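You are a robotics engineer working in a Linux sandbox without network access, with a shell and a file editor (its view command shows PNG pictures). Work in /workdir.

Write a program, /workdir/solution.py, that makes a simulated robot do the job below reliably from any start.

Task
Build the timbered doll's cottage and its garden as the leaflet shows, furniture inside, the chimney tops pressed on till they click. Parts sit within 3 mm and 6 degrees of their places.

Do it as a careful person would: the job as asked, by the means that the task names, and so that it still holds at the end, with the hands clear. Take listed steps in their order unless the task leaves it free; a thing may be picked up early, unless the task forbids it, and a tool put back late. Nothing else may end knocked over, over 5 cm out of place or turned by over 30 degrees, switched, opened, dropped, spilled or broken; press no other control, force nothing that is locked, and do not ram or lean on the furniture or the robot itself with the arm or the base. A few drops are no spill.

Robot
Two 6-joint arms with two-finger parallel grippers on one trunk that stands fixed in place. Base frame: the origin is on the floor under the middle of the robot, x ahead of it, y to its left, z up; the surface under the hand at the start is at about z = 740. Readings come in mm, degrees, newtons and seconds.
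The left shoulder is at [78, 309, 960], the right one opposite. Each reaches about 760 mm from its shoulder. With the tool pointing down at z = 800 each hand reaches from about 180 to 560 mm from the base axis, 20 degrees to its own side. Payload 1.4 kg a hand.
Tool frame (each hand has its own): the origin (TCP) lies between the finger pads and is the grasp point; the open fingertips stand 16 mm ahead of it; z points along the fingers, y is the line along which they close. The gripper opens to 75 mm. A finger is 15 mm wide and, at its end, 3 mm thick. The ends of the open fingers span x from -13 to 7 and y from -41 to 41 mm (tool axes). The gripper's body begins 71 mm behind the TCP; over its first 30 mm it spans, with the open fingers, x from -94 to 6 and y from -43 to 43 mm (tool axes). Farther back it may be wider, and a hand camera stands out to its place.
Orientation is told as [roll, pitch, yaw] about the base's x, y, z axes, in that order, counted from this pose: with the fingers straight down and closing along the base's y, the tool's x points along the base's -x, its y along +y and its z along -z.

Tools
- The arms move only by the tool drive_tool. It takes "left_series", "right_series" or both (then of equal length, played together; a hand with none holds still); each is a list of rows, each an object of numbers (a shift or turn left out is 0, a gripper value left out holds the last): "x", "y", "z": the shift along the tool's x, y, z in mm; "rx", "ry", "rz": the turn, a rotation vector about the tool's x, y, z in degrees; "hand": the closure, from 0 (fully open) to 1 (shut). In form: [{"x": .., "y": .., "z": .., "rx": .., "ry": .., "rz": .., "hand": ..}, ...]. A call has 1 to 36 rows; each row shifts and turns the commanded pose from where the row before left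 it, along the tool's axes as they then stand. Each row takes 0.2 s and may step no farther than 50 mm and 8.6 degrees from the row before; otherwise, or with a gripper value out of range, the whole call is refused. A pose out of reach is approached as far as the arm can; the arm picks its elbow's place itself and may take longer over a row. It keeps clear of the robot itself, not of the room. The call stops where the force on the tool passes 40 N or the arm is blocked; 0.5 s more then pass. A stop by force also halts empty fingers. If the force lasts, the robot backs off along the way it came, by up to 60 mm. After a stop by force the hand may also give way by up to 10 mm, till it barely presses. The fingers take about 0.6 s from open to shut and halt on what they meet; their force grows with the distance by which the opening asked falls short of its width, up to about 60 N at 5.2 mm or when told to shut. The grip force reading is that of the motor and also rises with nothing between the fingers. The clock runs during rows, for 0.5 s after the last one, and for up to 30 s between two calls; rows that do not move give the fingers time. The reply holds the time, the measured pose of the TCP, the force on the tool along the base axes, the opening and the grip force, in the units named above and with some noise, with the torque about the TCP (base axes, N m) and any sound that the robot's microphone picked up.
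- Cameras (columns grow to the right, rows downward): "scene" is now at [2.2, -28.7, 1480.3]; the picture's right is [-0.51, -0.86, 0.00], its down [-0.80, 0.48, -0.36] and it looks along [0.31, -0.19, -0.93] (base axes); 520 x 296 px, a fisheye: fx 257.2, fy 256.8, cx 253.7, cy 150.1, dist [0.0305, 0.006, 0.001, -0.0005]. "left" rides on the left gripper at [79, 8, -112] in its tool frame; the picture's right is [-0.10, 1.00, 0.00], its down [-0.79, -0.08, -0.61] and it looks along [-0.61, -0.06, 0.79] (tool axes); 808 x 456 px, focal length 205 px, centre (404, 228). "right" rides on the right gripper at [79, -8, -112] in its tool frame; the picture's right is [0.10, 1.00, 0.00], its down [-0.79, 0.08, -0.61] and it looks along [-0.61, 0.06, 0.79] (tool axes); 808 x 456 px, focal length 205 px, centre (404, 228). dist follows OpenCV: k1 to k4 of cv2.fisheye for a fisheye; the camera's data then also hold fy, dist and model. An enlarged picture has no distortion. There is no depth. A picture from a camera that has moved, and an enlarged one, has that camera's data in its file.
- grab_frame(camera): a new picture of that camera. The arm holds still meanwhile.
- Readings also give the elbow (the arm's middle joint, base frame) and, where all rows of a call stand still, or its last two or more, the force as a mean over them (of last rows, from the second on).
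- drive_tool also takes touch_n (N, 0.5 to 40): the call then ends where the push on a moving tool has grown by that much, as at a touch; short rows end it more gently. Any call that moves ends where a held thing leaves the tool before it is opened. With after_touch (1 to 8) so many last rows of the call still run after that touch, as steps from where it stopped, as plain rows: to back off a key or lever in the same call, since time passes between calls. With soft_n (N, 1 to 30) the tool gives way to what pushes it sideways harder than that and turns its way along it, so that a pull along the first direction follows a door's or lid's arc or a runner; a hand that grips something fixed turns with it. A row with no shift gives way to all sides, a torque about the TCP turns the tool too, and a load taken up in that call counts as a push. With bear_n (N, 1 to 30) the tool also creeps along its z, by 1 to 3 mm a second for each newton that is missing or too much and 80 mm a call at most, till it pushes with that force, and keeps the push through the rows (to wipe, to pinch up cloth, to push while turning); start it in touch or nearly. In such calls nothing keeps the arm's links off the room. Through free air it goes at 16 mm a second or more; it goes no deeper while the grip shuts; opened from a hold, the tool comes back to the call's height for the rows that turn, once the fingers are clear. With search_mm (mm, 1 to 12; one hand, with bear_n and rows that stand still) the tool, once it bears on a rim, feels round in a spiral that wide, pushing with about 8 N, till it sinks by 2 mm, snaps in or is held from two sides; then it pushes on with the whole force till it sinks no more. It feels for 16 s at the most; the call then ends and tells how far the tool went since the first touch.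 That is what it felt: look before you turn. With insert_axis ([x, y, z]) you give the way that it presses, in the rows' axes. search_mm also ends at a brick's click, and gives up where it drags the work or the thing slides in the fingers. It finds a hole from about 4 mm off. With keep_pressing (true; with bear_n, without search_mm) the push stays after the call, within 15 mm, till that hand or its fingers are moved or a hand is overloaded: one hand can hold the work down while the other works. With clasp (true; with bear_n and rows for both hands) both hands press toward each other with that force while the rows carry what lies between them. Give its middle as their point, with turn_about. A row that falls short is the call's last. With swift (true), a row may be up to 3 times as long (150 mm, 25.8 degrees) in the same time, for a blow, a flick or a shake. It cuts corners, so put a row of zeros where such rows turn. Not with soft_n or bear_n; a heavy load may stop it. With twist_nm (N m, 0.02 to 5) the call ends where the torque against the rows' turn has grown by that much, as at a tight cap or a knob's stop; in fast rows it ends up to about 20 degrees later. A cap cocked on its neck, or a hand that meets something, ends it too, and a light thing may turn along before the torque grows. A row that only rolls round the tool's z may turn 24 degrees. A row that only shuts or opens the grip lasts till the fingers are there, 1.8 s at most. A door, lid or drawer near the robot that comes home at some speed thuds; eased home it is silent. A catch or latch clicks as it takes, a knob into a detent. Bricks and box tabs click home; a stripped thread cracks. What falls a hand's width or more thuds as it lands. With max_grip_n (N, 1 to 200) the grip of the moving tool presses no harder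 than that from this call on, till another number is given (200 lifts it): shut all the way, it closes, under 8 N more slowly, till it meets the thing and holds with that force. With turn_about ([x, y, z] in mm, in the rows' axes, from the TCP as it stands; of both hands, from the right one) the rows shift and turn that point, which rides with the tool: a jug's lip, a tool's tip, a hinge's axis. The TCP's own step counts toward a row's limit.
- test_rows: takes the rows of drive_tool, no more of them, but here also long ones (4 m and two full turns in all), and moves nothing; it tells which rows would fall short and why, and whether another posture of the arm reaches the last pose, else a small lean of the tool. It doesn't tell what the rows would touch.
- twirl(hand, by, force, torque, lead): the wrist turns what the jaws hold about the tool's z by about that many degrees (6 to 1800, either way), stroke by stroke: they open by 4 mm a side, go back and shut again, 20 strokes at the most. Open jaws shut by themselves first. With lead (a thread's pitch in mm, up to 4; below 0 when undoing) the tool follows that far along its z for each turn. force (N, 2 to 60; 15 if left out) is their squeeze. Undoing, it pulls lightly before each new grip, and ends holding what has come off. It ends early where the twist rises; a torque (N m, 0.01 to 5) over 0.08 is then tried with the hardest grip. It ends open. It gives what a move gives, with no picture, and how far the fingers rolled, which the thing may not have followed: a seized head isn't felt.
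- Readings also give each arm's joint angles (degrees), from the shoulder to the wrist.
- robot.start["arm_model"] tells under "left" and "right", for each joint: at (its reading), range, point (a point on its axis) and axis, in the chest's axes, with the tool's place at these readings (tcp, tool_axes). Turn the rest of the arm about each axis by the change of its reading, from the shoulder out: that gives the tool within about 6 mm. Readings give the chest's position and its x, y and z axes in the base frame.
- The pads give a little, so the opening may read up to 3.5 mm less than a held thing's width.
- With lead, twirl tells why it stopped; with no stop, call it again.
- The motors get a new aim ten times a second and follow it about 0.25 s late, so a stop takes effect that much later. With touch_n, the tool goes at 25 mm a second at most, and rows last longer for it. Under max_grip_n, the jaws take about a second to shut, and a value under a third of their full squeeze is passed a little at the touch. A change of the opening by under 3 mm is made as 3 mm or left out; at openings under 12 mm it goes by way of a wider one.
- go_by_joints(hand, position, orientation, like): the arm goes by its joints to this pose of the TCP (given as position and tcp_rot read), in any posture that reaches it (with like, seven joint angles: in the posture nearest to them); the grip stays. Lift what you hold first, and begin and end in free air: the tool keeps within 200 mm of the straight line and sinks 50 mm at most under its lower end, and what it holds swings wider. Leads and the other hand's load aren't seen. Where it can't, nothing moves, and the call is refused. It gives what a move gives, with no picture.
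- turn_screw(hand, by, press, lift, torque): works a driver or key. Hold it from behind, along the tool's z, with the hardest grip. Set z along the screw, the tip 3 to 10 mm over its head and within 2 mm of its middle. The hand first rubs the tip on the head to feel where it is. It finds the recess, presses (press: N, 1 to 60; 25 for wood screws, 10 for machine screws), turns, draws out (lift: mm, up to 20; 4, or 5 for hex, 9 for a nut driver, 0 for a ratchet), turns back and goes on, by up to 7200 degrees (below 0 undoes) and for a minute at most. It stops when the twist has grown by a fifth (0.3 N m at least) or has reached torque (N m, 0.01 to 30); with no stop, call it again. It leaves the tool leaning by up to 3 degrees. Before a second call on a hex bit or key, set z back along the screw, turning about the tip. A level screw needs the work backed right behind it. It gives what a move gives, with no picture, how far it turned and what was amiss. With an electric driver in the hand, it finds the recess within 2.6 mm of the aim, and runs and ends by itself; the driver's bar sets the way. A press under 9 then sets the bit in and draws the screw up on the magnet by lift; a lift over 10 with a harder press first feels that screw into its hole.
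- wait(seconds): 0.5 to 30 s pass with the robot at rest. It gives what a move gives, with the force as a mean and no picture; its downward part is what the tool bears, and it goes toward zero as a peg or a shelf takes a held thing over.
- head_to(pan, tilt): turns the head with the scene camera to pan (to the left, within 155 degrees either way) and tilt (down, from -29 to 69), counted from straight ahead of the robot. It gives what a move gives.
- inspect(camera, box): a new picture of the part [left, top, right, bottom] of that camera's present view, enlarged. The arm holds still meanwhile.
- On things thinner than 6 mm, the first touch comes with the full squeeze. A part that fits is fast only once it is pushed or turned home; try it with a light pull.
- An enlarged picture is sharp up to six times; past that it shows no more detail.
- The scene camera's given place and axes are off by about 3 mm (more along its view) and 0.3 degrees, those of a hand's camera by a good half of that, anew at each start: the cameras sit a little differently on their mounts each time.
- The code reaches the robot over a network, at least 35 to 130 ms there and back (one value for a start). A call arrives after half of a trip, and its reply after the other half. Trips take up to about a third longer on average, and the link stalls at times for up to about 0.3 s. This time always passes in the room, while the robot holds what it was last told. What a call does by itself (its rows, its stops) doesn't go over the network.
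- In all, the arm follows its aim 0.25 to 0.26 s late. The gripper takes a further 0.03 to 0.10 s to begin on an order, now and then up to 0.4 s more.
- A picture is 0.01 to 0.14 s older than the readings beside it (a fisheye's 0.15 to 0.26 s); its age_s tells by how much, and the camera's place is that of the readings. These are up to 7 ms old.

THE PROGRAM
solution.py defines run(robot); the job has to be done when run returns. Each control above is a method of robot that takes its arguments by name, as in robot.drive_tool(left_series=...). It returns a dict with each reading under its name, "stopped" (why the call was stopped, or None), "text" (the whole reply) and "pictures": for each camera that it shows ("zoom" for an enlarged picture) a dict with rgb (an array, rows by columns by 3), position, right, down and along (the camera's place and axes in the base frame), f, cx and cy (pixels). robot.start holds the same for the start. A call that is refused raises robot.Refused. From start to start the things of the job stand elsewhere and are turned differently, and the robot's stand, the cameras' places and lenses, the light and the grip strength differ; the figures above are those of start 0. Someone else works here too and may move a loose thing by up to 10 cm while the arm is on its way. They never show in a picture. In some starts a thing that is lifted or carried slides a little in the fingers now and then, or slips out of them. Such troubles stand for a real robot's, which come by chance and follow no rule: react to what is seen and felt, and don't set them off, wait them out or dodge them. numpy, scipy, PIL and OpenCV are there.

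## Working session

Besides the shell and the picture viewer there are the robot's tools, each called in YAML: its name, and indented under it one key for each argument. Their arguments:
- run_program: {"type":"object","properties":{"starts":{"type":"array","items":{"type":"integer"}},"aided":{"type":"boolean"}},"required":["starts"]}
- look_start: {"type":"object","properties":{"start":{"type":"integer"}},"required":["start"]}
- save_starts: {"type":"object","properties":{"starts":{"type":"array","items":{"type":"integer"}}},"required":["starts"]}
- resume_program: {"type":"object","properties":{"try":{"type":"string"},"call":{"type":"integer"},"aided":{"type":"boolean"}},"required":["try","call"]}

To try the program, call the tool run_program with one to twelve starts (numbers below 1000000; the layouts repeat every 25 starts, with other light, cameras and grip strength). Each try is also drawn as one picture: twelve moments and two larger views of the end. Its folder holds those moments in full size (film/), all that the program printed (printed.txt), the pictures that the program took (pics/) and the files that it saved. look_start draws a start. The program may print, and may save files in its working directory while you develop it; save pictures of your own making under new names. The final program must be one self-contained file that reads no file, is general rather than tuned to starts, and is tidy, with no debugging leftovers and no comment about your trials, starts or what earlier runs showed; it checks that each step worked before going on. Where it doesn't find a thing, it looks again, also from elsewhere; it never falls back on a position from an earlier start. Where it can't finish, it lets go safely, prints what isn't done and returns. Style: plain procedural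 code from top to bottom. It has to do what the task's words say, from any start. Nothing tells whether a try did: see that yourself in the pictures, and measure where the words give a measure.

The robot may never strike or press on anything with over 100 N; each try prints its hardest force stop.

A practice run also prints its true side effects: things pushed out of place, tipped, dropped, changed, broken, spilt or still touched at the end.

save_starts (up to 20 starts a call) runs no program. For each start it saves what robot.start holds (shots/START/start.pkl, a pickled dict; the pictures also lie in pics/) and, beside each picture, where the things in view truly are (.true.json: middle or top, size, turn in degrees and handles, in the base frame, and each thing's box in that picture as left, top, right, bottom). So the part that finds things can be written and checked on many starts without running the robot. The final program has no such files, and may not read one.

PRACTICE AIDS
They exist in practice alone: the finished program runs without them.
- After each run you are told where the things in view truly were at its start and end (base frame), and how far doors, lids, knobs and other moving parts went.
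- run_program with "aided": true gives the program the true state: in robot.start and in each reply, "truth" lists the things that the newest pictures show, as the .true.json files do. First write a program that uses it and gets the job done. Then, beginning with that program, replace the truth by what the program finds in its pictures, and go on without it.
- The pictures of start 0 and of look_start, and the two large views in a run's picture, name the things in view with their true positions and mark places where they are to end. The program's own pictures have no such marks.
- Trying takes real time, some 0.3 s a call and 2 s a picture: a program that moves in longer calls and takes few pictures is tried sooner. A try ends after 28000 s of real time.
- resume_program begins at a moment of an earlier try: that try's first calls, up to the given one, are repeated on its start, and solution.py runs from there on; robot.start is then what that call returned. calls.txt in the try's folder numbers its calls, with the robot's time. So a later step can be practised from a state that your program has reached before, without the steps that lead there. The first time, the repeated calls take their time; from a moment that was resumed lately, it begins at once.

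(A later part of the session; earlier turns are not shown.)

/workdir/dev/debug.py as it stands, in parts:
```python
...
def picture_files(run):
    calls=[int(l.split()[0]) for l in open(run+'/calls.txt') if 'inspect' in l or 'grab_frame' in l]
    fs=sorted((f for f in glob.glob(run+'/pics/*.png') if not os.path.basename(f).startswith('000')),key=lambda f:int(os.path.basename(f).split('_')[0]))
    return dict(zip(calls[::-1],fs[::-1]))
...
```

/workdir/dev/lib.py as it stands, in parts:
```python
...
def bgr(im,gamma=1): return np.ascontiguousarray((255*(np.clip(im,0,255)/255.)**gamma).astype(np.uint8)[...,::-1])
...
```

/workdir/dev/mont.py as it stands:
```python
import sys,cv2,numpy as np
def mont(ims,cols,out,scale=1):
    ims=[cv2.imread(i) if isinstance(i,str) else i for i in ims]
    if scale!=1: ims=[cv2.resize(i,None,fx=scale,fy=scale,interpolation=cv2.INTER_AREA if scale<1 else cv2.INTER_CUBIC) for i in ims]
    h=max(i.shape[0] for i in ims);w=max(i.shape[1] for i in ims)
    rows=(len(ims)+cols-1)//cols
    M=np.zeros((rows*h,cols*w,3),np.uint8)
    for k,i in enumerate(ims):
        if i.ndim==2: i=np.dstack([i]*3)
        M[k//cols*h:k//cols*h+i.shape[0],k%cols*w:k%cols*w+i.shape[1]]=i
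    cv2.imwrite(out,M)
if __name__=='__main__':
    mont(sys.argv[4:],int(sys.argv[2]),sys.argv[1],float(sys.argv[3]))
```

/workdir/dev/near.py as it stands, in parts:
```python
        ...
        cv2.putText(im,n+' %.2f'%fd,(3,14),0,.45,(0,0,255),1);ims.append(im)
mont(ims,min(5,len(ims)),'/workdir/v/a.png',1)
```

View /workdir/runs/060_start75/film.png

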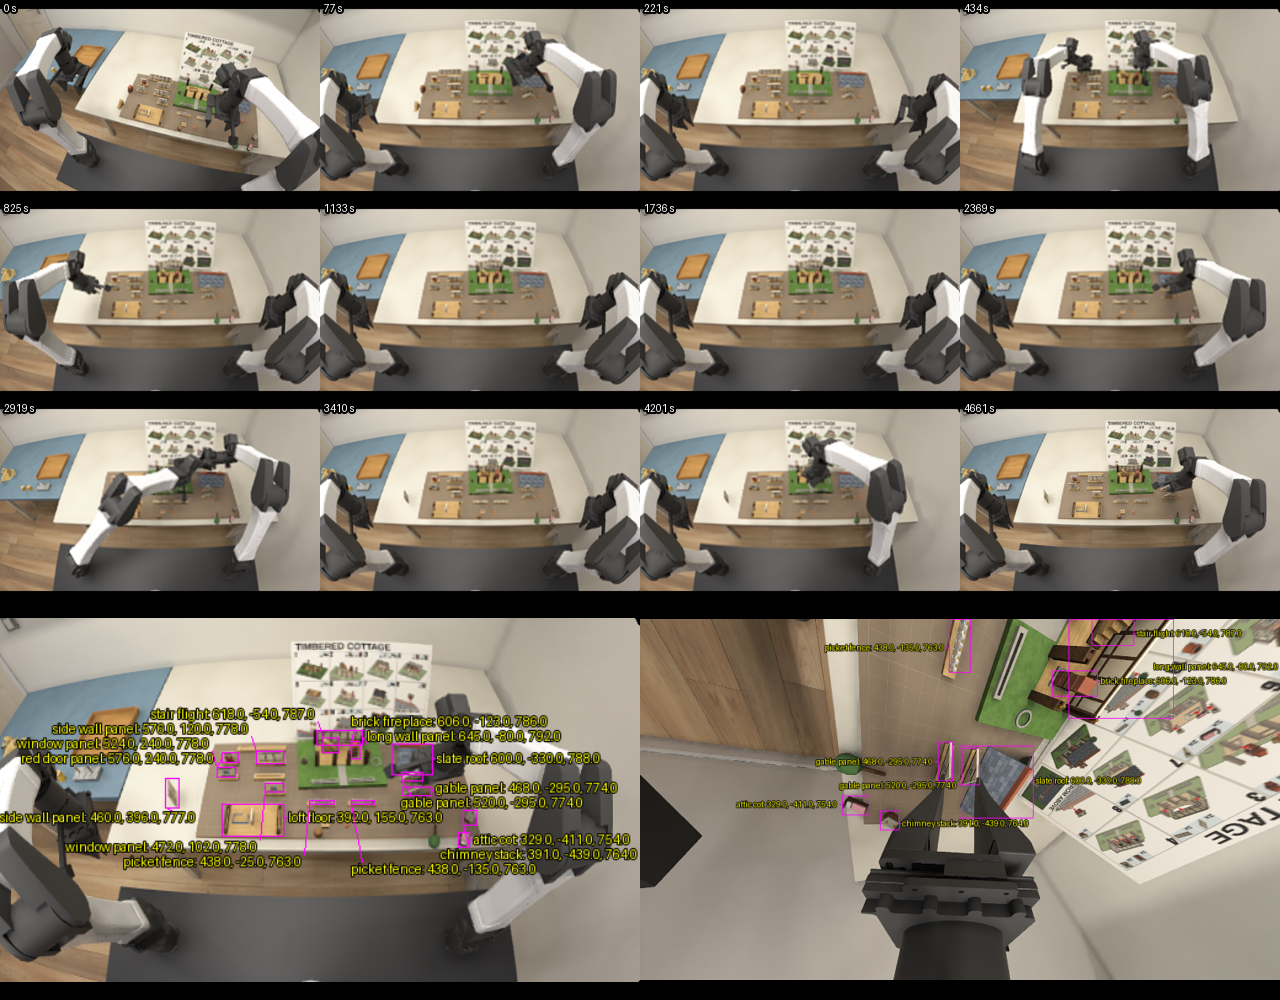

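```bash
cd /workdir && awk '$1>=216 && $1<=345' runs/060_start75/log.txt | cut -c1-190 | grep -v " q [0-9-]"; awk '$1>=262 && $1<=320' runs/060_start75/moves.txt | cut -c1-200
```

```text
 216 SAVED fireplace clock 414 real 630 cpu 96
 216 long wall take left w4.0 tilt 43 lean 18 skew 0 total 44.4 at [ 34. 232.   0.] then hand 
 221    last look 0.52 [-0.   -0.05  0.13] [-0.13 -0.05 -0.2 ]
 223    close_on [ 1.12 -3.51  1.43] [ 0.24 -0.4  -0.28]
 224    close_on [-0.17 -0.97 -0.15] [-0.05  0.12 -0.18]
 225    grip 6.1 4.0 10.1
 226    swayed 1 [-0.16 -0.69  1.88] 6.1
 227    swayed 1.5 [-0.28 -0.72  2.34] 6.1
 228    swayed 2 [-0.52 -0.73  3.56] 5.7
 229    swayed 2.5 [-1.04 -0.81  4.04] 5.7
 230    swayed 3 [-1.57 -1.23  4.34] 5.3
 231    swayed 3 [-2.07 -1.14  5.43] 5.3
 232    swayed 3.5 [-2.   -1.34  6.85] 5.3
 233    swayed 3.5 [-2.59 -1.62  7.42] 5.3
 234    swayed 4 [-4.75 -1.8   8.76] 4.2
 235    swayed 4 [-5.08 -2.65 10.53] 4.2
 245    examined long wall 2 (np.float64(10.191610715494498), np.float64(14.275498308896129))
 245 long wall take left w4.0 tilt 35 lean -18 skew 0 total 45.3 at [ 34. 232.   0.] then hand 
 250    last look 0.76 [-0.21 -0.29  0.43] [0.01 0.3  0.04]
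 252    close_on [ 0.62 -4.14  1.12] [ 0.39 -0.34 -0.43]
 253    close_on [-0.79 -1.4  -0.74] [ 0.41 -0.15 -0.24]
 254    close_on [0.86 1.04 0.11] [ 0.07 -0.14  0.18]
 255    grip 4.9 4.0 9.1
 256    swayed 1 [-0.21 -0.1   2.15] 4.6
 257    swayed 1.5 [ 1.15 -0.18  5.99] 4.9
 258    swayed 2 [ 1.51 -2.05 13.31] 4.9
 259    swayed 2.5 [ 7.02 -3.05 27.46] 3.8
 261    tightened 2.7 59.5
 261 long wall hand  
 261 SAVED held clock 514 real 715 cpu 106
 268    held 0.58 ['0.90', '0.80'] [ 2.35 -0.38 -2.08] [ 3.18 -2.14  2.03] sd [0.75 1.05 1.1 ]
 270    close_on [-0.24 -1.2  -0.02] [ 0.06  0.34 -0.13]
 271    close_on [ 1.34 -0.04  2.76] [ 0.45 -0.36 -0.2 ]
 272    close_on [ 1.07 -0.31  1.43] [ 0.26 -0.14 -0.22]
 273    close_on [1.39 0.16 3.07] [ 0.28 -0.52 -0.22]
 274    grip 3.0 4.0 60.1
 278 long wall goal  tilt 45 lean -24 cost 14.7 sunk 8
 278 SAVED held clock 548 real 739 cpu 108
 285    held 0.87 ['0.84', '0.83'] [ 0.02  2.97 -0.28] [ 1.63 -0.23  0.87] sd [0.3  0.17 0.23]
 286    hover 2.62 2.56
 287    hover 0.74 0.30
 288    hover 0.89 -2.18
 289    hover 0.68 0.05
 291    held 0.89 ['0.85', '0.81'] [0.16 0.08 0.51] [ 0.01  0.08 -0.08] sd [0.26 0.17 0.21]
 291    aligned 0.71 0.56
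 292    lowered to 8 errors 1.57 4.65 [-1.3 -0.7  4.4]
 294    held 0.87 ['0.84', '0.80'] [ 0.34 -0.18 -0.4 ] [ 0.09 -0.05 -0.05] sd [0.27 0.18 0.24]
 294    entered 1.98 4.36
 300    nudged -1 found 0.18 (np.float64(1.4604048480048644), np.float64(1.5940205092848194))
 303    nudged 2 found 0.17 (np.float64(1.520635950766226), np.float64(1.6870769030241233))
 306    nudged 5 found 0.21 (np.float64(1.6248311521337397), np.float64(1.841794571371068))
 309    nudged 8 found 0.07 (np.float64(1.0128033367066878), np.float64(0.4625394584740225))
 314    placed 0.26 off 7.12 angle 4.40 [ 2.11 -2.84  6.18]
 322    examined long wall 2 lost
 323    patch 241 [ -30.42 -185.34   -0.  ]
 328    gone fence [-156.4   55.     0. ]
 328    gone fence [-156.4  -55.     0. ]
 328    patch 105 [-265.09  -30.45   -9.  ]
 333    patch 522 [-99.89 108.32  13.5 ]
 334    patch 189 [ 39.19 265.96  12.9 ]
 335    patch 156 [-96.31  80.81  17.41]
 336    patch 75 [-14.86  94.64  13.5 ]
 341    patch 323 [-105.98 -116.2    13.5 ]
 342    patch 99 [-242.72 -244.36   -0.  ]
 343    patch 77 [-244.03 -248.94    9.77]
 344    patch 70 [-275.68 -225.01   -9.  ]
262 518.7 left 21 [-162.69   31.71  267.2 ] q [26.27 31.27 76.38 45.38 48.5  93.68] dq [ 0.21 -1.46  0.66 -0.06 -0.89 -0.36] lag [-6.04 -0.66 10.02] F [ 1.1  0.2 -1.3] w 2.7
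263 523.5 right 21 [-213.07  -40.63  293.81] q [ 33.35  -3.35 101.79  45.73  92.32 -37.43] dq [ 0.05  1.04 -1.45  0.23  0.26 -0.68] lag [5.   2.28 2.68] F [-1.3 -1.1 -0.8] w 16.0
264 525.3 right 6 [-198.19  -31.26  281.82] q [ 33.4    0.03 101.4   42.48  92.4  -37.89] dq [-0.11  0.8   0.01 -0.05  0.14 -0.31] lag [ 1.5  -0.56 -4.9 ] F [-0.2  0.5  0.7] w 16.0
265 LOOK right f 205 found 0.86 [-1.14  0.06 -1.45] [ 0.22 -0.15  0.05] sd [0.95 0.83 0.82]
266 LOOK right f 781 found 0.90 [-1.   -0.32 -0.05] [ 0.12 -0.08  0.08] sd [0.31 0.27 0.49]
267 LOOK left f 205 found 0.80 [-1.12  0.21 -0.52] [-0.09 -0.19 -0.07] sd [2.02 0.98 0.86]
268 LOOK left f 456 found 0.80 [-0.78  0.11 -0.11] [-0.07 -0.15 -0.02] sd [0.91 0.59 0.35]
269 529.8 right 8 [-182.87  -25.65  257.92] q [ 31.51   0.58 108.16  31.48  89.11 -40.3 ] dq [-0.36  0.82  0.06  0.1  -0.34 -0.38] lag [ 0.86 -1.51 -6.11] F [-0.2  0.9  1.8] w 16.0
270 531.6 right 6 [-170.69  -19.67  241.91] q [ 31.28   3.87 108.4   27.92  88.9  -40.41] dq [-0.35  0.84 -0.18  0.48 -0.36 -0.27] lag [ 0.27 -1.77 -5.72] F [-0.9  0.3  1.6] w 16.0
271 533.5 right 7 [-172.27  -20.83  239.13] q [ 31.22   4.07 108.37  28.58  88.79 -40.49] dq [-0.43  0.65 -0.26  0.06 -0.39 -0.15] lag [ 1.93 -1.23 -3.05] F [ 0.2 -0.4  1.2] w 16.0
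272 535.5 right 7 [-172.    -20.57  240.46] q [ 31.21   3.86 108.39  28.42  88.73 -40.48] dq [-0.52  0.74 -0.37  0.12 -0.42 -0.06] lag [ 2.39 -1.56 -3.07] F [-3.9 -1.   0.4] w 16.0
273 537.5 right 7 [-172.32  -21.03  238.82] q [ 31.09   4.07 108.39  28.6   88.53 -40.42] dq [-0.5   0.49 -0.47 -0.09 -0.25 -0.03] lag [ 3.47 -1.27 -0.23] F [-0.8  0.9  0.1] w 16.0
274 538.4 right 1 [-171.04  -21.56  239.51] q [ 30.94   4.06 108.39  28.32  88.53 -40.43] dq [-0.35  0.5  -0.47  0.19 -0.25 -0.02] lag [ 2.09 -0.83 -0.91] F [-1.   0.6  0.8] w 3.0
275 539.4 left 1 [-164.18   31.13  268.24] q [26.39 31.12 76.39 45.57 48.44 93.61] dq [ 0.03 -0.95  0.5  -0.24 -0.61 -0.2 ] lag [-3.03  0.04  6.48] F [ 1.5 -0.3 -0.7] w 16.0
276 541.3 left 7 [-167.02   52.95  289.7 ] q [23.73 28.62 74.83 51.72 47.69 90.8 ] dq [-0.45 -0.78 -0.86  1.12 -0.51 -0.64] lag [-0.5   3.27 10.58] F [-0.4 -0.4 -1.9] w 16.0
277 542.2 left 2 [-169.32   70.62  305.18] q [21.66 27.03 73.48 56.37 46.79 88.2 ] dq [-0.41 -0.78 -1.03  1.49 -0.2  -0.52] lag [-1.18  3.56 10.2 ] F [-2.  -0.3 -3.3] w 16.0
278 547.5 left 23 [-393.9   502.19  226.8 ] q [-37.94  -9.53 113.78  75.44  89.23  -7.78] dq [-0.63 -0.21 -0.3   0.82  0.77 -0.79] lag [-4.71  2.49  2.37] F [2.1 0.5 1.7] w 16.0
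279 553.5 right 27 [ 27.71 -35.98 149.  ] q [ 12.27  50.9   60.27  36.67  56.39 -73.4 ] dq [-0.6   0.96 -0.86  0.42 -0.74 -0.65] lag [ 2.28 -3.77 -4.12] F [-4.9 -0.6 -0.3] w 3.0
280 555.7 right 8 [ 26.46 -37.01 116.82] q [ 12.16  54.81  58.97  37.17  56.2  -73.78] dq [-0.49  0.74  0.44 -0.08 -0.55 -0.27] lag [-1.89 -4.   -9.29] F [-0.7  0.1  1.7] w 3.0
281 561.9 left 27 [-60.35  60.39 156.77] q [ 35.97  33.5  102.82 -10.8  112.52  83.91] dq [-0.02  0.66 -0.43 -0.8   0.27  0.15] lag [ 3.34 -1.26 -0.42] F [-3.3  1.8 -0.1] w 16.0
282 LOOK right f 205 found 0.88 [-0.35 -0.45 -0.28] [-0.05 -0.04  0.05] sd [0.2  0.19 0.2 ]
283 LOOK right f 611 found 0.84 [-0.33 -0.38 -0.68] [ 0.08 -0.07  0.07] sd [0.1  0.09 0.11]
284 LOOK left f 205 found 0.85 [ 0.33 -0.16 -0.03] [ 0.02  0.16 -0.04] sd [0.24 0.22 0.28]
285 LOOK left f 449 found 0.83 [-0.22  0.18  0.03] [-0.01  0.06 -0.15] sd [0.21 0.22 0.22]
286 566.4 right 7 [ 25.24 -42.58 108.68] q [ 11.82  55.1   59.88  36.79  56.77 -73.81] dq [-0.37  0.81  0.28  0.02  0.36 -0.3 ] lag [-1.27 -5.23 -9.95] F [ 0.3 -0.1  1.8] w 3.0
287 568.4 right 7 [ 26.6  -44.13 107.54] q [ 11.82  55.53  59.06  37.35  57.4  -73.8 ] dq [-0.33  0.39  1.12 -0.57  0.25 -0.26] lag [-2.36 -4.71 -9.76] F [-0.2  1.7  0.9] w 3.0
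288 570.3 right 7 [ 25.21 -44.5  105.13] q [ 11.82  55.29  59.96  36.76  57.4  -73.81] dq [-0.28  0.39  0.68 -0.31  0.41 -0.25] lag [-1.4  -4.44 -7.73] F [1.1 0.1 0.8] w 3.0
289 572.5 right 8 [ 25.83 -44.97 107.49] q [ 11.88  54.93  60.17  36.57  57.61 -73.82] dq [-0.29  0.59  0.46 -0.1   0.35 -0.23] lag [-1.55 -4.42 -8.68] F [-0.2  0.4  0.9] w 3.0
290 LOOK right f 696 found 0.85 [-0.24 -0.17 -0.09] [ 0.07 -0.1   0.05] sd [0.1  0.1  0.11]
291 LOOK left f 469 found 0.81 [-0.34  0.14  0.05] [ 0.02  0.06 -0.18] sd [0.2  0.22 0.21]
292 576.0 right 6 [ 26.87 -44.47  99.33] q [ 11.9   55.52  61.28  34.58  57.6  -73.83] dq [-0.29  1.24  1.01  0.02  0.66 -0.25] lag [ -5.99  -6.16 -18.72] F [-1.3 -0.7  4.4] w 3.0
293 LOOK right f 725 found 0.84 [-0.07 -0.4  -0.57] [ 0.07 -0.13 -0.  ] sd [0.1  0.11 0.11]
294 LOOK left f 479 found 0.80 [-0.41  0.09  0.05] [ 0.03  0.05 -0.16] sd [0.2  0.22 0.22]
295 578.5 right 1 [ 27.21 -44.23  99.82] q [ 12.08  55.6   60.97  34.76  57.52 -73.79] dq [-0.18 -0.08  0.3  -0.19  0.08 -0.05] lag [ 0.07 -2.08 -0.8 ] F [-0.3  0.  -0.3] w 3.0
296 579.5 right 1 [ 28.95 -44.21 100.62] q [ 12.05  55.52  61.18  34.08  57.52 -73.8 ] dq [-0.15 -0.    0.09  0.5   0.08 -0.03] lag [-1.7  -2.11 -1.5 ] F [2.8 0.1 0.6] w 25.1
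297 585.1 right 25 [ 42.23 -48.68 100.76] q [ 11.87  53.85  66.8   23.9   60.2  -70.78] dq [-0.28 -1.    0.9  -3.13  1.79 -0.29] lag [11.31 -6.01 10.65] F [3.  0.4 0.2] w 25.1
298 LOOK right f 205 found 0.86 [-0.8   0.64 -0.14] [-0.    0.2   0.07] sd [0.2  0.17 0.21]
299 LOOK right f 588 found 0.74 [-0.95  0.33 -0.21] [0.05 0.04 0.07] sd [0.14 0.1  0.16]
300 LOOK left f 541 found 0.74 [0.14 0.19 0.16] [-0.09  0.13 -0.09] sd [0.19 0.23 0.2 ]
301 588.8 right 7 [ 43.87 -48.85 100.62] q [ 11.9   53.82  67.21  22.71  60.6  -70.1 ] dq [-0.32 -1.12  0.99 -3.41  1.9  -0.71] lag [12.48 -6.65 12.22] F [ 2.5 -0.4 -0.1] w 25.1
302 LOOK right f 592 found 0.76 [-4.01  0.99 -0.2 ] [ 0.03  0.14 -0.55] sd [0.13 0.09 0.13]
303 LOOK left f 540 found 0.75 [-1.46  2.59  0.16] [-0.09  0.11 -0.71] sd [0.19 0.23 0.2 ]
304 593.2 right 7 [ 41.38 -48.53 101.05] q [ 11.88  53.95  66.89  22.71  60.79 -70.  ] dq [-0.48 -0.53  0.11 -3.95  2.06 -0.7 ] lag [17.77 -7.82 13.38] F [-7.7 -0.5 -1.6] w 25.1
305 LOOK right f 584 found 0.73 [-2.07  0.39  0.03] [ 0.01  0.01 -0.66] sd [0.15 0.1  0.16]
306 LOOK left f 540 found 0.78 [-2.25  3.23  0.24] [-0.09  0.12 -0.94] sd [0.17 0.22 0.19]
307 596.4 right 7 [ 47.11 -49.04 105.34] q [ 11.93  53.92  66.9   20.89  61.5  -69.88] dq [-0.56 -0.46  0.27 -3.39  1.8  -0.6 ] lag [14.7  -8.65 10.73] F [-1.1  0.3  0.9] w 25.1
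308 LOOK right f 592 found 0.38 [-7.83  1.57 -1.09] [ 0.22  0.22 -0.44] sd [0.28 0.12 0.18]
309 LOOK left f 540 found 0.46 [-7.76  3.54 -0.43] [ 0.54 -0.04 -1.14] sd [0.22 0.48 0.24]
310 601.5 right 1 [ 48.8  -48.84 106.54] q [ 11.94  53.93  66.89  20.39  61.59 -69.91] dq [-0.57 -0.47  0.28 -2.89  1.72 -0.57] lag [12.92 -8.86  9.62] F [-1.2  0.1 -0.4] w 28.1
311 603.4 right 7 [ 35.58 -68.78 131.16] q [ 10.07  47.68  72.63  21.33  60.81 -71.5 ] dq [-0.44 -1.33  0.88  0.92 -0.27 -0.42] lag [-4.04 -4.62  5.57] F [ 4.9  1.6 -1.1] w 28.1
312 LOOK right f 205 found 0.65 [-12.83   0.29   1.24] [-0.29 -0.01 -2.48] sd [0.39 0.24 0.33]
313 LOOK right f 516 found 0.37 [-1.85 -0.45  0.05] [ 0.09  0.64 -0.95] sd [0.44 0.16 0.28]
314 LOOK left f 465 found 0.40 [-7.2   3.82 -0.59] [ 0.47  0.12 -1.21] sd [0.35 0.44 0.31]
315 616.7 right 4 [ 34.37 -68.92 162.67] q [  9.96  44.28  72.85  21.77  60.71 -71.71] dq [-0.34 -1.43  0.66  0.48 -0.18 -0.22] lag [-2.22 -3.42  8.78] F [ 1.7  0.2 -0.8] w 28.1
316 622.7 left 27 [-396.93  503.82  226.2 ] q [-38.12  -9.92 114.27  75.38  90.1   -7.81] dq [-0.45  0.19 -0.79  0.88 -0.1  -0.76] lag [-1.2   1.22  3.01] F [1.7 0.6 0. ] w 16.0
317 624.8 right 7 [  8.18  11.27 115.14] q [ 19.19  54.5   59.2   32.29  66.29 -52.62] dq [0.12 0.35 0.18 0.46 0.55 0.43] lag [-3.13 -1.28 -5.89] F [-8.  -3.2 -0.8] w 28.1
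318 LOOK right f 205 found 0.70 [-7.38  0.4   0.73] [-0.08 -0.24 -2.41] sd [0.16 0.17 0.22]
319 LOOK right f 449 found 0.36 [ 2.37 -0.86 -0.34] [ 0.08  0.14 -0.41] sd [0.27 0.12 0.23]
320 632.7 right 26 [ 13.73 -22.12 110.15] q [ 23.    57.51  53.79  41.09 119.29  80.13] dq [-0.05 -0.26  1.18 -1.49  1.08  0.6 ] lag [ 2.23 -2.93 -1.04] F [-4.3 -2.6  0.6] w 28.1
```

```bash
cd /workdir && cat > dev/pics.py <<'X'
from lib import *
run='/workdir/runs/'+sys.argv[1];pf=picture_files(run);ims=[]
for n in map(int,sys.argv[2].split(',')):
    im=bgr(cv2.imread(pf[n])[...,::-1],.7);s=float(sys.argv[3]) if len(sys.argv)>3 else .6
    im=cv2.resize(im,None,fx=s,fy=s,interpolation=cv2.INTER_AREA);cv2.putText(im,str(n),(3,14),0,.5,(0,0,255),1);ims.append(im)
mont(ims,int(sys.argv[4]) if len(sys.argv)>4 else 3,'/workdir/v/a.png',1)
X
python3 dev/pics.py 060_start75 293,294,299,300,302,303,305,306,308,309 .7 2; grep -h "nudged -\?[0-9] found" runs/05[0-9]*/log.txt runs/060*/log.txt | cut -c1-60 | wc -l;  grep "nudged -\?[0-9] found" runs/05[0-9]*/log.txt runs/060*/log.txt | cut -c1-90
```

```text
47
runs/050_start10/log.txt: 248    nudged -1 found 0.92 (np.float64(0.24378979181954705), np
runs/050_start17/log.txt: 303    nudged -1 found 0.90 (np.float64(0.3933239677085529), np.
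runs/050_start7/log.txt: 341    nudged -1 found 0.96 (np.float64(0.2841158806813946), np.f
runs/050_start7/log.txt: 494    nudged -1 found 0.87 (np.float64(0.45097459411431123), np.
runs/050_start7/log.txt: 530    nudged -1 found 0.94 (np.float64(0.558020771874594), np.fl
runs/050_start9/log.txt: 300    nudged -1 found 0.84 (np.float64(0.5213224108123764), np.f
runs/052_start26/log.txt: 276    nudged -1 found 0.90 (np.float64(0.5079816623972331), np.
runs/052_start41/log.txt: 300    nudged -1 found 0.84 (np.float64(0.5330872515165976), np.
runs/052_start43/log.txt: 252    nudged -1 found 0.94 (np.float64(0.5711020402042292), np.
runs/052_start43/log.txt: 375    nudged -1 found 0.89 (np.float64(0.4242696615619677), np.
runs/052_start44/log.txt: 289    nudged -1 found 0.89 (np.float64(0.38190535314341106), np
runs/053_start25/log.txt: 388    nudged -1 found 0.90 (np.float64(0.38206310013645), np.fl
runs/055_start0/log.txt: 376    nudged -1 found 0.86 (np.float64(0.30335535471252756), np.
runs/056_start7/log.txt: 349    nudged -1 found 0.96 (np.float64(0.2503359098034328), np.f
runs/057_start48/log.txt: 238    nudged -1 found 0.90 (np.float64(0.3180410139613305), np.
runs/057_start50/log.txt: 322    nudged -1 found 0.90 (np.float64(0.3409249037273667), np.
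runs/057_start50/log.txt: 586    nudged -1 found 0.91 (np.float64(0.5792940285200104), np.
runs/057_start50/log.txt: 799    nudged -1 found 0.94 (np.float64(0.6330385270828937), np.
runs/057_start52/log.txt: 299    nudged -1 found 0.96 (np.float64(0.31957368037987166), np
runs/057_start52/log.txt: 435    nudged -1 found 0.82 (np.float64(0.637483897959448), np.f
runs/057_start52/log.txt: 490    nudged -1 found 0.96 (np.float64(0.22651626708662714), np
runs/057_start57/log.txt: 309    nudged -1 found 0.94 (np.float64(0.5016169870705758), np.
runs/057_start57/log.txt: 443    nudged -1 found 0.83 (np.float64(0.5684786567931872), np.
runs/057_start57/log.txt: 483    nudged -1 found 0.92 (np.float64(0.6282252472797465), np.
runs/057_start60/log.txt: 222    nudged -1 found 0.94 (np.float64(0.40632087436940895), np
runs/057_start65/log.txt: 288    nudged -1 found 0.97 (np.float64(0.45533935103667), np.fl
runs/060_start51/log.txt: 397    nudged -1 found 0.86 (np.float64(0.6351158450049216), np.
runs/060_start62/log.txt: 672    nudged -1 found 0.95 (np.float64(0.281843446600199), np.f
runs/060_start62/log.txt: 791    nudged -1 found 0.89 (np.float64(0.2213788033163694), np.
runs/060_start66/log.txt: 247    nudged -1 found 0.84 (np.float64(0.646950389543724), np.f
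runs/060_start68/log.txt: 264    nudged -1 found 0.20 (np.float64(1.7633298430009008), np.
runs/060_start68/log.txt: 267    nudged 2 found 0.23 (np.float64(2.3615431717164133), np.f
runs/060_start68/log.txt: 270    nudged 5 found 0.21 (np.float64(0.7732307236907734), np.f
runs/060_start68/log.txt: 273    nudged 8 found 0.34 (np.float64(2.328742472488527), np.fl
runs/060_start75/log.txt: 300    nudged -1 found 0.18 (np.float64(1.4604048480048644), np.
runs/060_start75/log.txt: 303    nudged 2 found 0.17 (np.float64(1.520635950766226), np.fl
runs/060_start75/log.txt: 306    nudged 5 found 0.21 (np.float64(1.6248311521337397), np.f
runs/060_start75/log.txt: 309    nudged 8 found 0.07 (np.float64(1.0128033367066878), np.f
runs/060_start77/log.txt: 279    nudged -1 found 0.93 (np.float64(0.2389667185422089), np.
runs/060_start77/log.txt: 418    nudged -1 found 0.83 (np.float64(0.038824205391099084), n
runs/060_start77/log.txt: 459    nudged -1 found 0.96 (np.float64(0.4075361147310045), np.
runs/060_start82/log.txt: 308    nudged -1 found 0.90 (np.float64(0.4367670943227888), np.
runs/060_start82/log.txt: 452    nudged -1 found 0.81 (np.float64(0.2765776098612461), np.
runs/060_start82/log.txt: 530    nudged -1 found 0.94 (np.float64(0.3419037993838782), np.
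runs/060_start84/log.txt: 876    nudged -1 found 0.85 (np.float64(0.36077759805377474), np
runs/060_start87/log.txt: 575    nudged -1 found 0.80 (np.float64(0.5865798963722484), np.
runs/060_start87/log.txt: 933    nudged -1 found 0.95 (np.float64(0.3197908453546824), np.
```

View /workdir/v/a.png

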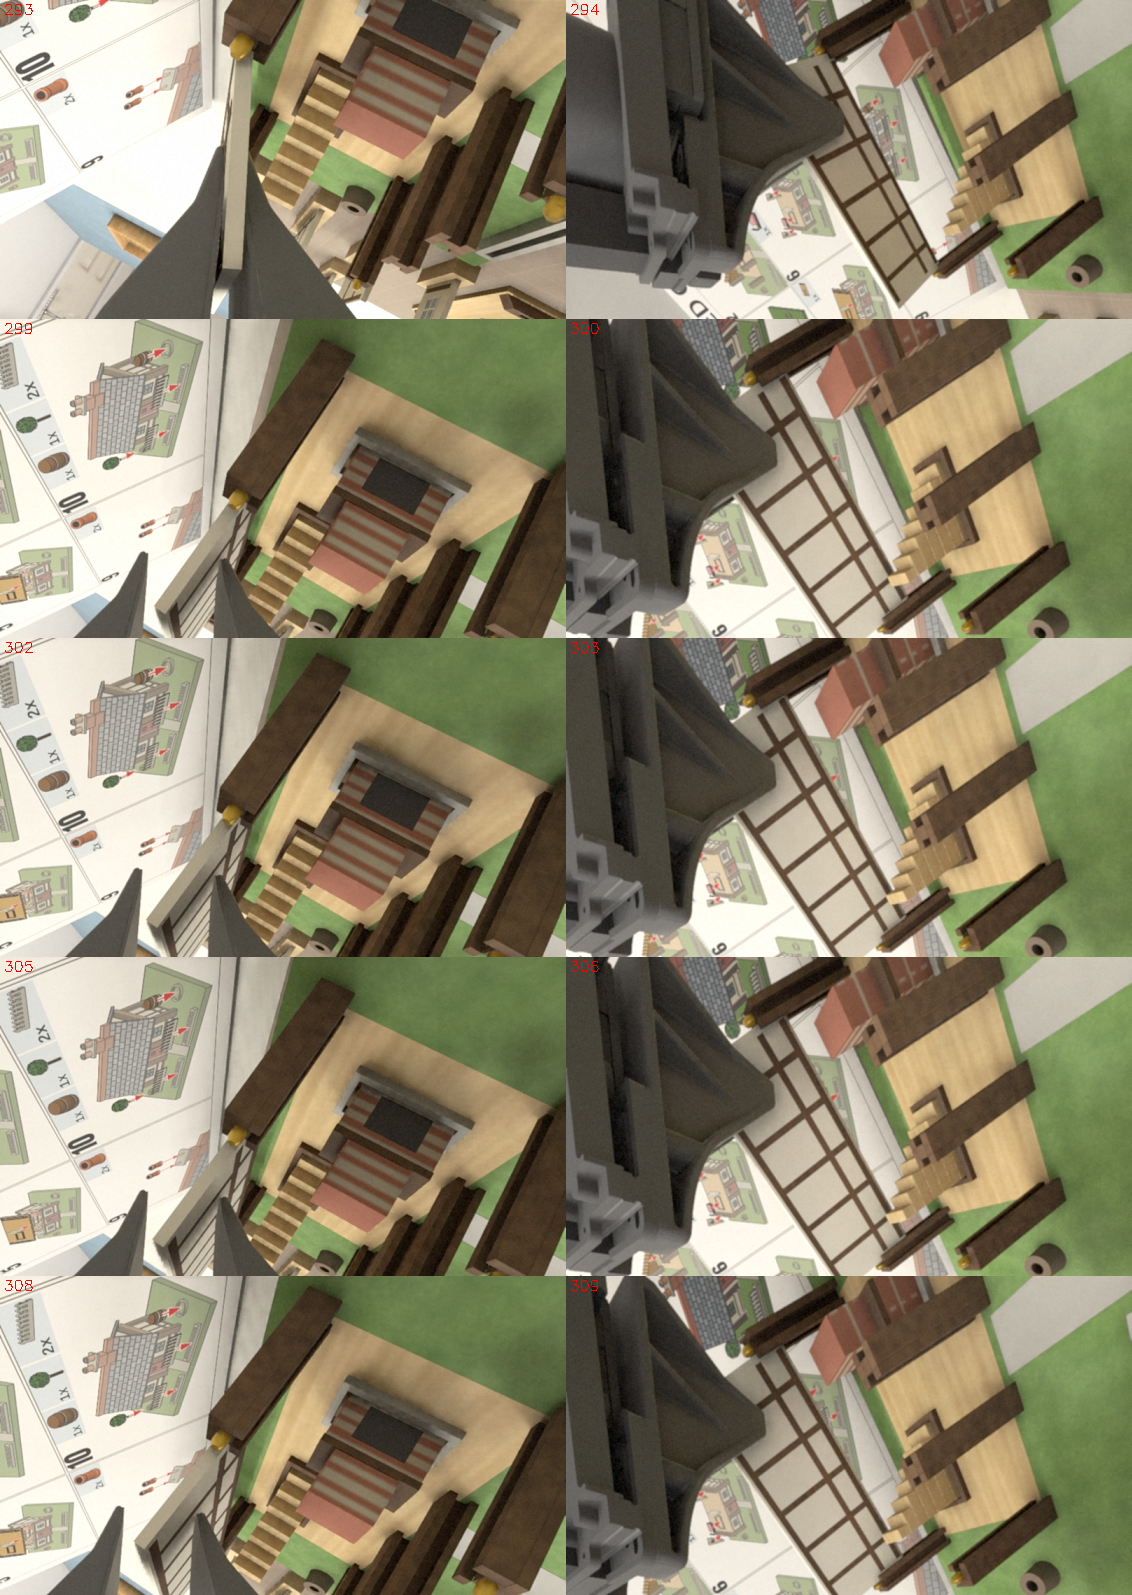

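```bash
cd /workdir && cat src/d_arm.py; grep -n "FIXED" src/*.py | cut -c1-170; cat src/a_geom.py | sed -n 1,95p
```

```text
# ---------------------------------------------------------------------------
# Arms: kinematics, and learning how the true hand differs from its readings
# ---------------------------------------------------------------------------

HANDS = ("left", "right")
JOINTS = [0, 1, 3, 4, 5, 6]
STRAIGHT_ELBOW = 38.0  # nearer to straight, the arm no longer follows its commands well
# Unknowns of an arm: shift and tilt of its foot, and per joint its offset, sag and backlash,
# and the shift and turn of its camera on the mount.
FOOT, OFFSET, SAG, BACKLASH, MOUNT = (slice(k, k + 6) for k in range(0, 30, 6))
ARM_GUESS = np.r_[[0] * 12, 0, 0.04, 0.03, 0.35, 0.7, 0, 0.15, 0.04, 0.02, 0, 0.05, 0.04, [0] * 6]
ARM_DOUBT = np.r_[[12.0] * 3, [0.012] * 3, [2.0] * 6, 0.01, 0.03, 0.04, 0.15, 0.25, 0.01,
                  0.06, 0.03, 0.03, 0.03, 0.05, 0.05, [1.7] * 3, [0.003] * 3]
MODEL_NOISE = spread(0.3, 0.07)


def read_pose(reply, hand):
    R = Rotation.from_euler("xyz", reply[hand + "_tcp_rot"], degrees=True).as_matrix()
    return pose(reply[hand + "_position"], R @ DOWN)


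def make_arm(start, hand):
    model = start["arm_model"][hand]
    chest = np.array([0.0, 0.0, np.round(start["chest position"][2])])
    u, _, vt = np.linalg.svd(np.array(model["tool_axes"]).T)
    arm = {"hand": hand, "at": np.array(model["at"])[JOINTS], "range": np.array(model["range"])[JOINTS],
           "points": np.array(model["point"])[JOINTS] + chest, "axes": unit(np.array(model["axis"])[JOINTS]),
           "tool": pose(model["tcp"] + chest, u @ vt)}
    arm.update(q=arm["at"].copy(), aim=arm["tool"], lean=np.zeros(6), kit=np.eye(4), held=None,
               width=start[hand + "_gripper_width"], errors=ARM_GUESS.copy(), doubt=np.diag(ARM_DOUBT ** 2),
               mount=inverse(arm["tool"]) @ camera_pose(start["pictures"][hand]), bias=np.zeros(6), looked=np.zeros(6),
               lens=dict(make_view(start["pictures"][hand], None, []), image=None))
    square = np.array([0, 0, 90, 90, 90, 0.0])
    arm["tool"], arm["points"], arm["axes"] = chain(arm, square)
    arm["at"] = square
    return arm


def chain(arm, q):
    """The tool's pose and the joints' points and axes at the angles q, as the robot reckons them."""
    R, t = np.eye(3), np.zeros(3)
    points, axes = np.zeros((6, 3)), np.zeros((6, 3))
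    for i, angle in enumerate(np.radians(q - arm["at"])):
        points[i], axes[i] = R @ arm["points"][i] + t, R @ arm["axes"][i]
        R = R @ rodrigues(arm["axes"][i] * angle)
        t = points[i] - R @ arm["points"][i]
    return pose(t, R) @ arm["tool"], points, axes


def reckoned(arm, q):
    """The tool's poses at many sets of angles, as the robot reckons them."""
    T = np.eye(4)
    for point, axis, angles in zip(arm["points"], arm["axes"], np.radians(q - arm["at"]).T):
        joint = np.tile(np.eye(4), (len(q), 1, 1))
        joint[:, :3, :3] = Rotation.from_rotvec(np.outer(angles, axis)).as_matrix()
        T = T @ pose(point) @ joint @ pose(-point)
    return T @ arm["tool"]


def jacobian(point, points, axes):
    """The twist at a point per degree of each joint."""
    return np.radians(np.vstack([np.cross(axes, point - points).T, axes.T]))


def solve_joints(arm, T):
    """Joint angles for reckoned tool poses, elbow up, and how far the poses lie out of reach."""
    P, A = arm["points"], arm["axes"]
    whole = T @ inverse(arm["tool"])
    R = whole[..., :3, :3]
    wrist = R @ [P[5, 0], P[5, 1], P[4, 2]] + whole[..., :3, 3] - P[0]
    azimuth = np.arctan2(wrist[..., 1], wrist[..., 0])
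    c, s = np.cos(azimuth)[..., None], np.sin(azimuth)[..., None]
    radial, across = c * R[..., 0, :] + s * R[..., 1, :], c * R[..., 1, :] - s * R[..., 0, :]
    pitch, swing = np.arctan2(radial[..., 2], R[..., 2, 2]), -np.arcsin(np.clip(across[..., 2], -1, 1))
    roll = np.arctan2(across[..., 0], across[..., 1])
    drop = P[3, 2] - P[4, 2]
    out = np.hypot(wrist[..., 0], wrist[..., 1]) + P[0, 0] + drop * np.sin(pitch) - P[1, 0]
    up = wrist[..., 2] + P[0, 2] + drop * np.cos(pitch) - P[1, 2]
    upper, fore = np.linalg.norm(P[2] - P[1]), np.linalg.norm(P[3] - P[2])
    span = np.hypot(out, up)
    bend = np.arccos(np.clip((span ** 2 - upper ** 2 - fore ** 2) / (2 * upper * fore), -1, 1))
    shoulder = np.arctan2(out, up) - np.arctan2(fore * np.sin(bend), upper + fore * np.cos(bend))
    elbow = bend - np.arctan2(P[3, 0] - P[2, 0], P[3, 2] - P[2, 2])
    change = [azimuth * A[0, 2], shoulder, elbow, pitch - shoulder - elbow, swing * A[4, 0], roll * A[5, 2]]
    return arm["at"] + np.degrees(np.stack(change, -1)), span - upper - fore


def foot_of(arm, errors):
    return arm["kit"] @ turned(pose(errors[FOOT][:3]), rodrigues(errors[FOOT][3:]), arm["points"][0])


def true_chain(arm, q, lean, errors=None):
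    """The tool's true pose in the kit's frame, with the joints' points, axes and loads."""
    errors = arm["errors"] if errors is None else errors
    T, P, A = chain(arm, q)
    weights = ((1, 12, P[1:3].mean(0)), (2, 10, P[2:4].mean(0)), (3, 6, P[4]), (5, 8, P[5] + 40 * T[:3, 2]))
    load = sum(newtons / 1000 * (np.cross(centre - P, -Z) * A).sum(1) * (np.arange(6) <= link)
               for link, newtons, centre in weights)
    T, P, A = chain(arm, q + errors[OFFSET] + errors[SAG] * load - errors[BACKLASH] * lean)
    foot = foot_of(arm, errors)
    return foot @ T, apply(foot, P), A @ foot[:3, :3].T, load


def mount_of(arm, errors=None):
    return nudged(arm["mount"], (arm["errors"] if errors is None else errors)[MOUNT])


def camera_model(arm, q, errors):
    """The hand camera's true pose, and its derivative by the arm's unknowns."""
    T, P, A, load = true_chain(arm, q, arm["lean"], errors)
    camera = T @ mount_of(arm, errors)
    J = jacobian(camera[:3, 3], P, A)
    K, R, O = arm["kit"][:3, :3], T[:3, :3], np.zeros((3, 3))
    foot = np.block([[K, np.cross(K.T, camera[:3, 3] - P[0]).T], [O, K]])
    return camera, np.hstack([foot, J, J * load, -J * arm["lean"], np.block([[R, O], [O, R]])])


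def learn_arm(arm, camera, cov, trusted):
    """A Kalman step: the camera was seen to be there. A surprise from a trusted view shakes the belief in the foot."""
    q, errors = arm["q"], arm["errors"]
    expected, H = camera_model(arm, q, errors)
    miss = twist_between(expected, camera)
    if trusted and miss @ np.linalg.solve(H @ arm["doubt"] @ H.T + cov, miss) > 25:
        arm["doubt"][:3, :3] += np.outer(miss[:3], miss[:3])
    for _ in range(3):
        expected, H = camera_model(arm, q, errors)
        gain = arm["doubt"] @ H.T @ np.linalg.inv(H @ arm["doubt"] @ H.T + cov)
        errors = arm["errors"] + gain @ (twist_between(expected, camera) + H @ (errors - arm["errors"]))
    arm["errors"], arm["doubt"] = errors, arm["doubt"] - gain @ H @ arm["doubt"]


def rough_joints(arm, goals):
    """The readings at which the tool is near true poses, and a cost that is infinite out of reach."""
    q, beyond = solve_joints(arm, inverse(foot_of(arm, arm["errors"])) @ goals)
    q = q - arm["errors"][OFFSET]
    room = np.minimum(q - arm["range"][:, 0], arm["range"][:, 1] - q)
    room[..., 2] = np.minimum(room[..., 2], q[..., 2] - STRAIGHT_ELBOW)
    room[..., 4] -= 4
    cost = (np.clip(1 - (room - 6) / 16, 0, None) ** 2).sum(-1)
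    return q, np.where((room.min(-1) > 6) & (beyond < 0), cost, np.inf)


def joints_for(arm, goal):
    """The readings at which the tool truly is at goal."""
    q = rough_joints(arm, goal)[0]
    return q - arm["errors"][SAG] * true_chain(arm, q, np.zeros(6))[3]


def torques(arm, q, force):
    T, P, A = chain(arm, q)
    return np.cross(A, T[:3, 3] - P) @ force / 1000


def tool_of(arm, force=None):
    """The tool's true pose. If it pushes with a force, the joints give behind their motors."""
    give = 0 if force is None else arm["errors"][SAG] * torques(arm, arm["q"], force)
    return true_chain(arm, arm["q"] - give, arm["lean"])[0]


def note_joints(arm, q):
    arm["lean"] = np.clip(arm["lean"] + np.where(np.abs(q - arm["q"]) > 0.04, q - arm["q"], 0) / 0.15, -1, 1)
    arm["q"] = q


def read_joints(arm, reply):
    """The joint angles that best agree with all readings of a reply."""
    q = np.array(reply[arm["hand"] + "_joint angles"])[JOINTS]
    T, P, A = chain(arm, q)
    weight = np.r_[[1 / 0.12] * 3, [1 / 0.0012] * 3]
    J = np.vstack([jacobian(T[:3, 3], P, A) * weight[:, None], np.eye(6) / 0.05])
    miss = np.r_[twist_between(T, read_pose(reply, arm["hand"])) * weight, np.zeros(6)]
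    return q + np.linalg.lstsq(J, miss, rcond=None)[0]


def rows_through(start, poses):
    """Rows of drive_tool that take the commanded pose from start through the poses."""
    rows = []
    for goal in poses:
        distance, angle = gap(start, goal)
        count = int(max(distance / 48, angle / 8.4)) + 1
        twist = twist_between(start, goal) / count
        for _ in range(count):
            local = np.r_[twist[:3] @ start[:3, :3], np.degrees(twist[3:] @ start[:3, :3])]
            rows.append(dict(zip(("x", "y", "z", "rx", "ry", "rz"), local.tolist())))
            start = nudged(start, twist)
    return rows
src/b_kit.py:199:FIXED = ([(shape(solids), np.eye(4)) for solids in
src/e_plan.py:68:    return obstacles(FIXED + [(ROOM, np.eye(4)), (TRUNK, arm["kit"])] + part_bodies(job, [arm["held"], *without])
src/e_route.py:35:        job["ground"] = ground_under(FIXED + [(LEAFLET, np.eye(4)), (TRUNK, job["arms"]["left"]["kit"])],
src/g_look.py:12:    return FIXED + part_bodies(job, without)
src/g_look.py:65:            fits.append(fit([view], bodies, range(len(FIXED)), view["T"], cov + spread(3, 1), True, (8, 5, 3, 2)[not search:], search))
src/g_look.py:69:        fits += [fit([view], bodies, range(len(FIXED) + built), view["T"], cov + spread(2, 0.2), True, (8, 5, 3, 2), search)
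src/g_look.py:116:    T, _, found = fit([view], FIXED, range(len(FIXED)), view["T"], spread(15, 1.5), True, (8, 5, 3, 2), 20)
import cv2
import numpy as np
from scipy.spatial import ConvexHull
from scipy.spatial.transform import Rotation

# ---------------------------------------------------------------------------
# Poses: 4 x 4 matrices, millimetres; angles in degrees unless named otherwise
# ---------------------------------------------------------------------------

DOWN = np.diag([-1.0, 1.0, -1.0])
X, Y, Z = np.eye(3)


def unit(v):
    v = np.asarray(v, float)
    return v / (np.linalg.norm(v, axis=-1, keepdims=True) + 1e-12)


def rodrigues(radians):
    return cv2.Rodrigues(np.array(radians, float))[0]


def turn(axis, degrees):
    return rodrigues(unit(axis) * np.radians(degrees))


def rotvec(R):
    return Rotation.from_matrix(R).as_rotvec()


def pose(p=(0, 0, 0), R=None):
    T = np.eye(4)
    T[:3, 3] = p
    if R is not None:
        T[:3, :3] = R
    return T


def flat_pose(x, y, z=0.0, yaw=0.0):
    return pose((x, y, z), turn(Z, yaw))


def inverse(T):
    return pose(-T[:3, :3].T @ T[:3, 3], T[:3, :3].T)


def apply(T, points):
    return np.asarray(points, float) @ T[:3, :3].T + T[:3, 3]


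def shifted(T, shift):
    return pose(T[:3, 3] + shift, T[:3, :3])


def turned(T, R, about):
    return pose(about + R @ (T[:3, 3] - about), R @ T[:3, :3])


def nudged(T, twist):
    """T moved by a twist: a shift and a turn in radians about its own origin."""
    return pose(T[:3, 3] + twist[:3], rodrigues(twist[3:]) @ T[:3, :3])


def twist_between(A, B):
    """The twist that takes pose A to pose B."""
    return np.r_[B[:3, 3] - A[:3, 3], rotvec(B[:3, :3] @ A[:3, :3].T)]


def gap(A, B):
    """Distance and angle between two poses."""
    d = twist_between(A, B)
    return np.linalg.norm(d[:3]), np.degrees(np.linalg.norm(d[3:]))


def yaw_of(T):
    return np.degrees(np.arctan2(T[1, 0], T[0, 0]))


def angle_between(a, b):
    return np.degrees(np.arccos(np.clip(unit(a) @ unit(b), -1, 1)))


# ---------------------------------------------------------------------------
# Shapes: unions of coloured convex solids
# ---------------------------------------------------------------------------

MAX_PLANES = 26


def solid(points, colour, smooth=False):
    """The convex hull of points, as planes and edges."""
    points = np.asarray(points, float)
    hull = ConvexHull(points)
    planes = []
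    for plane in hull.equations:
```

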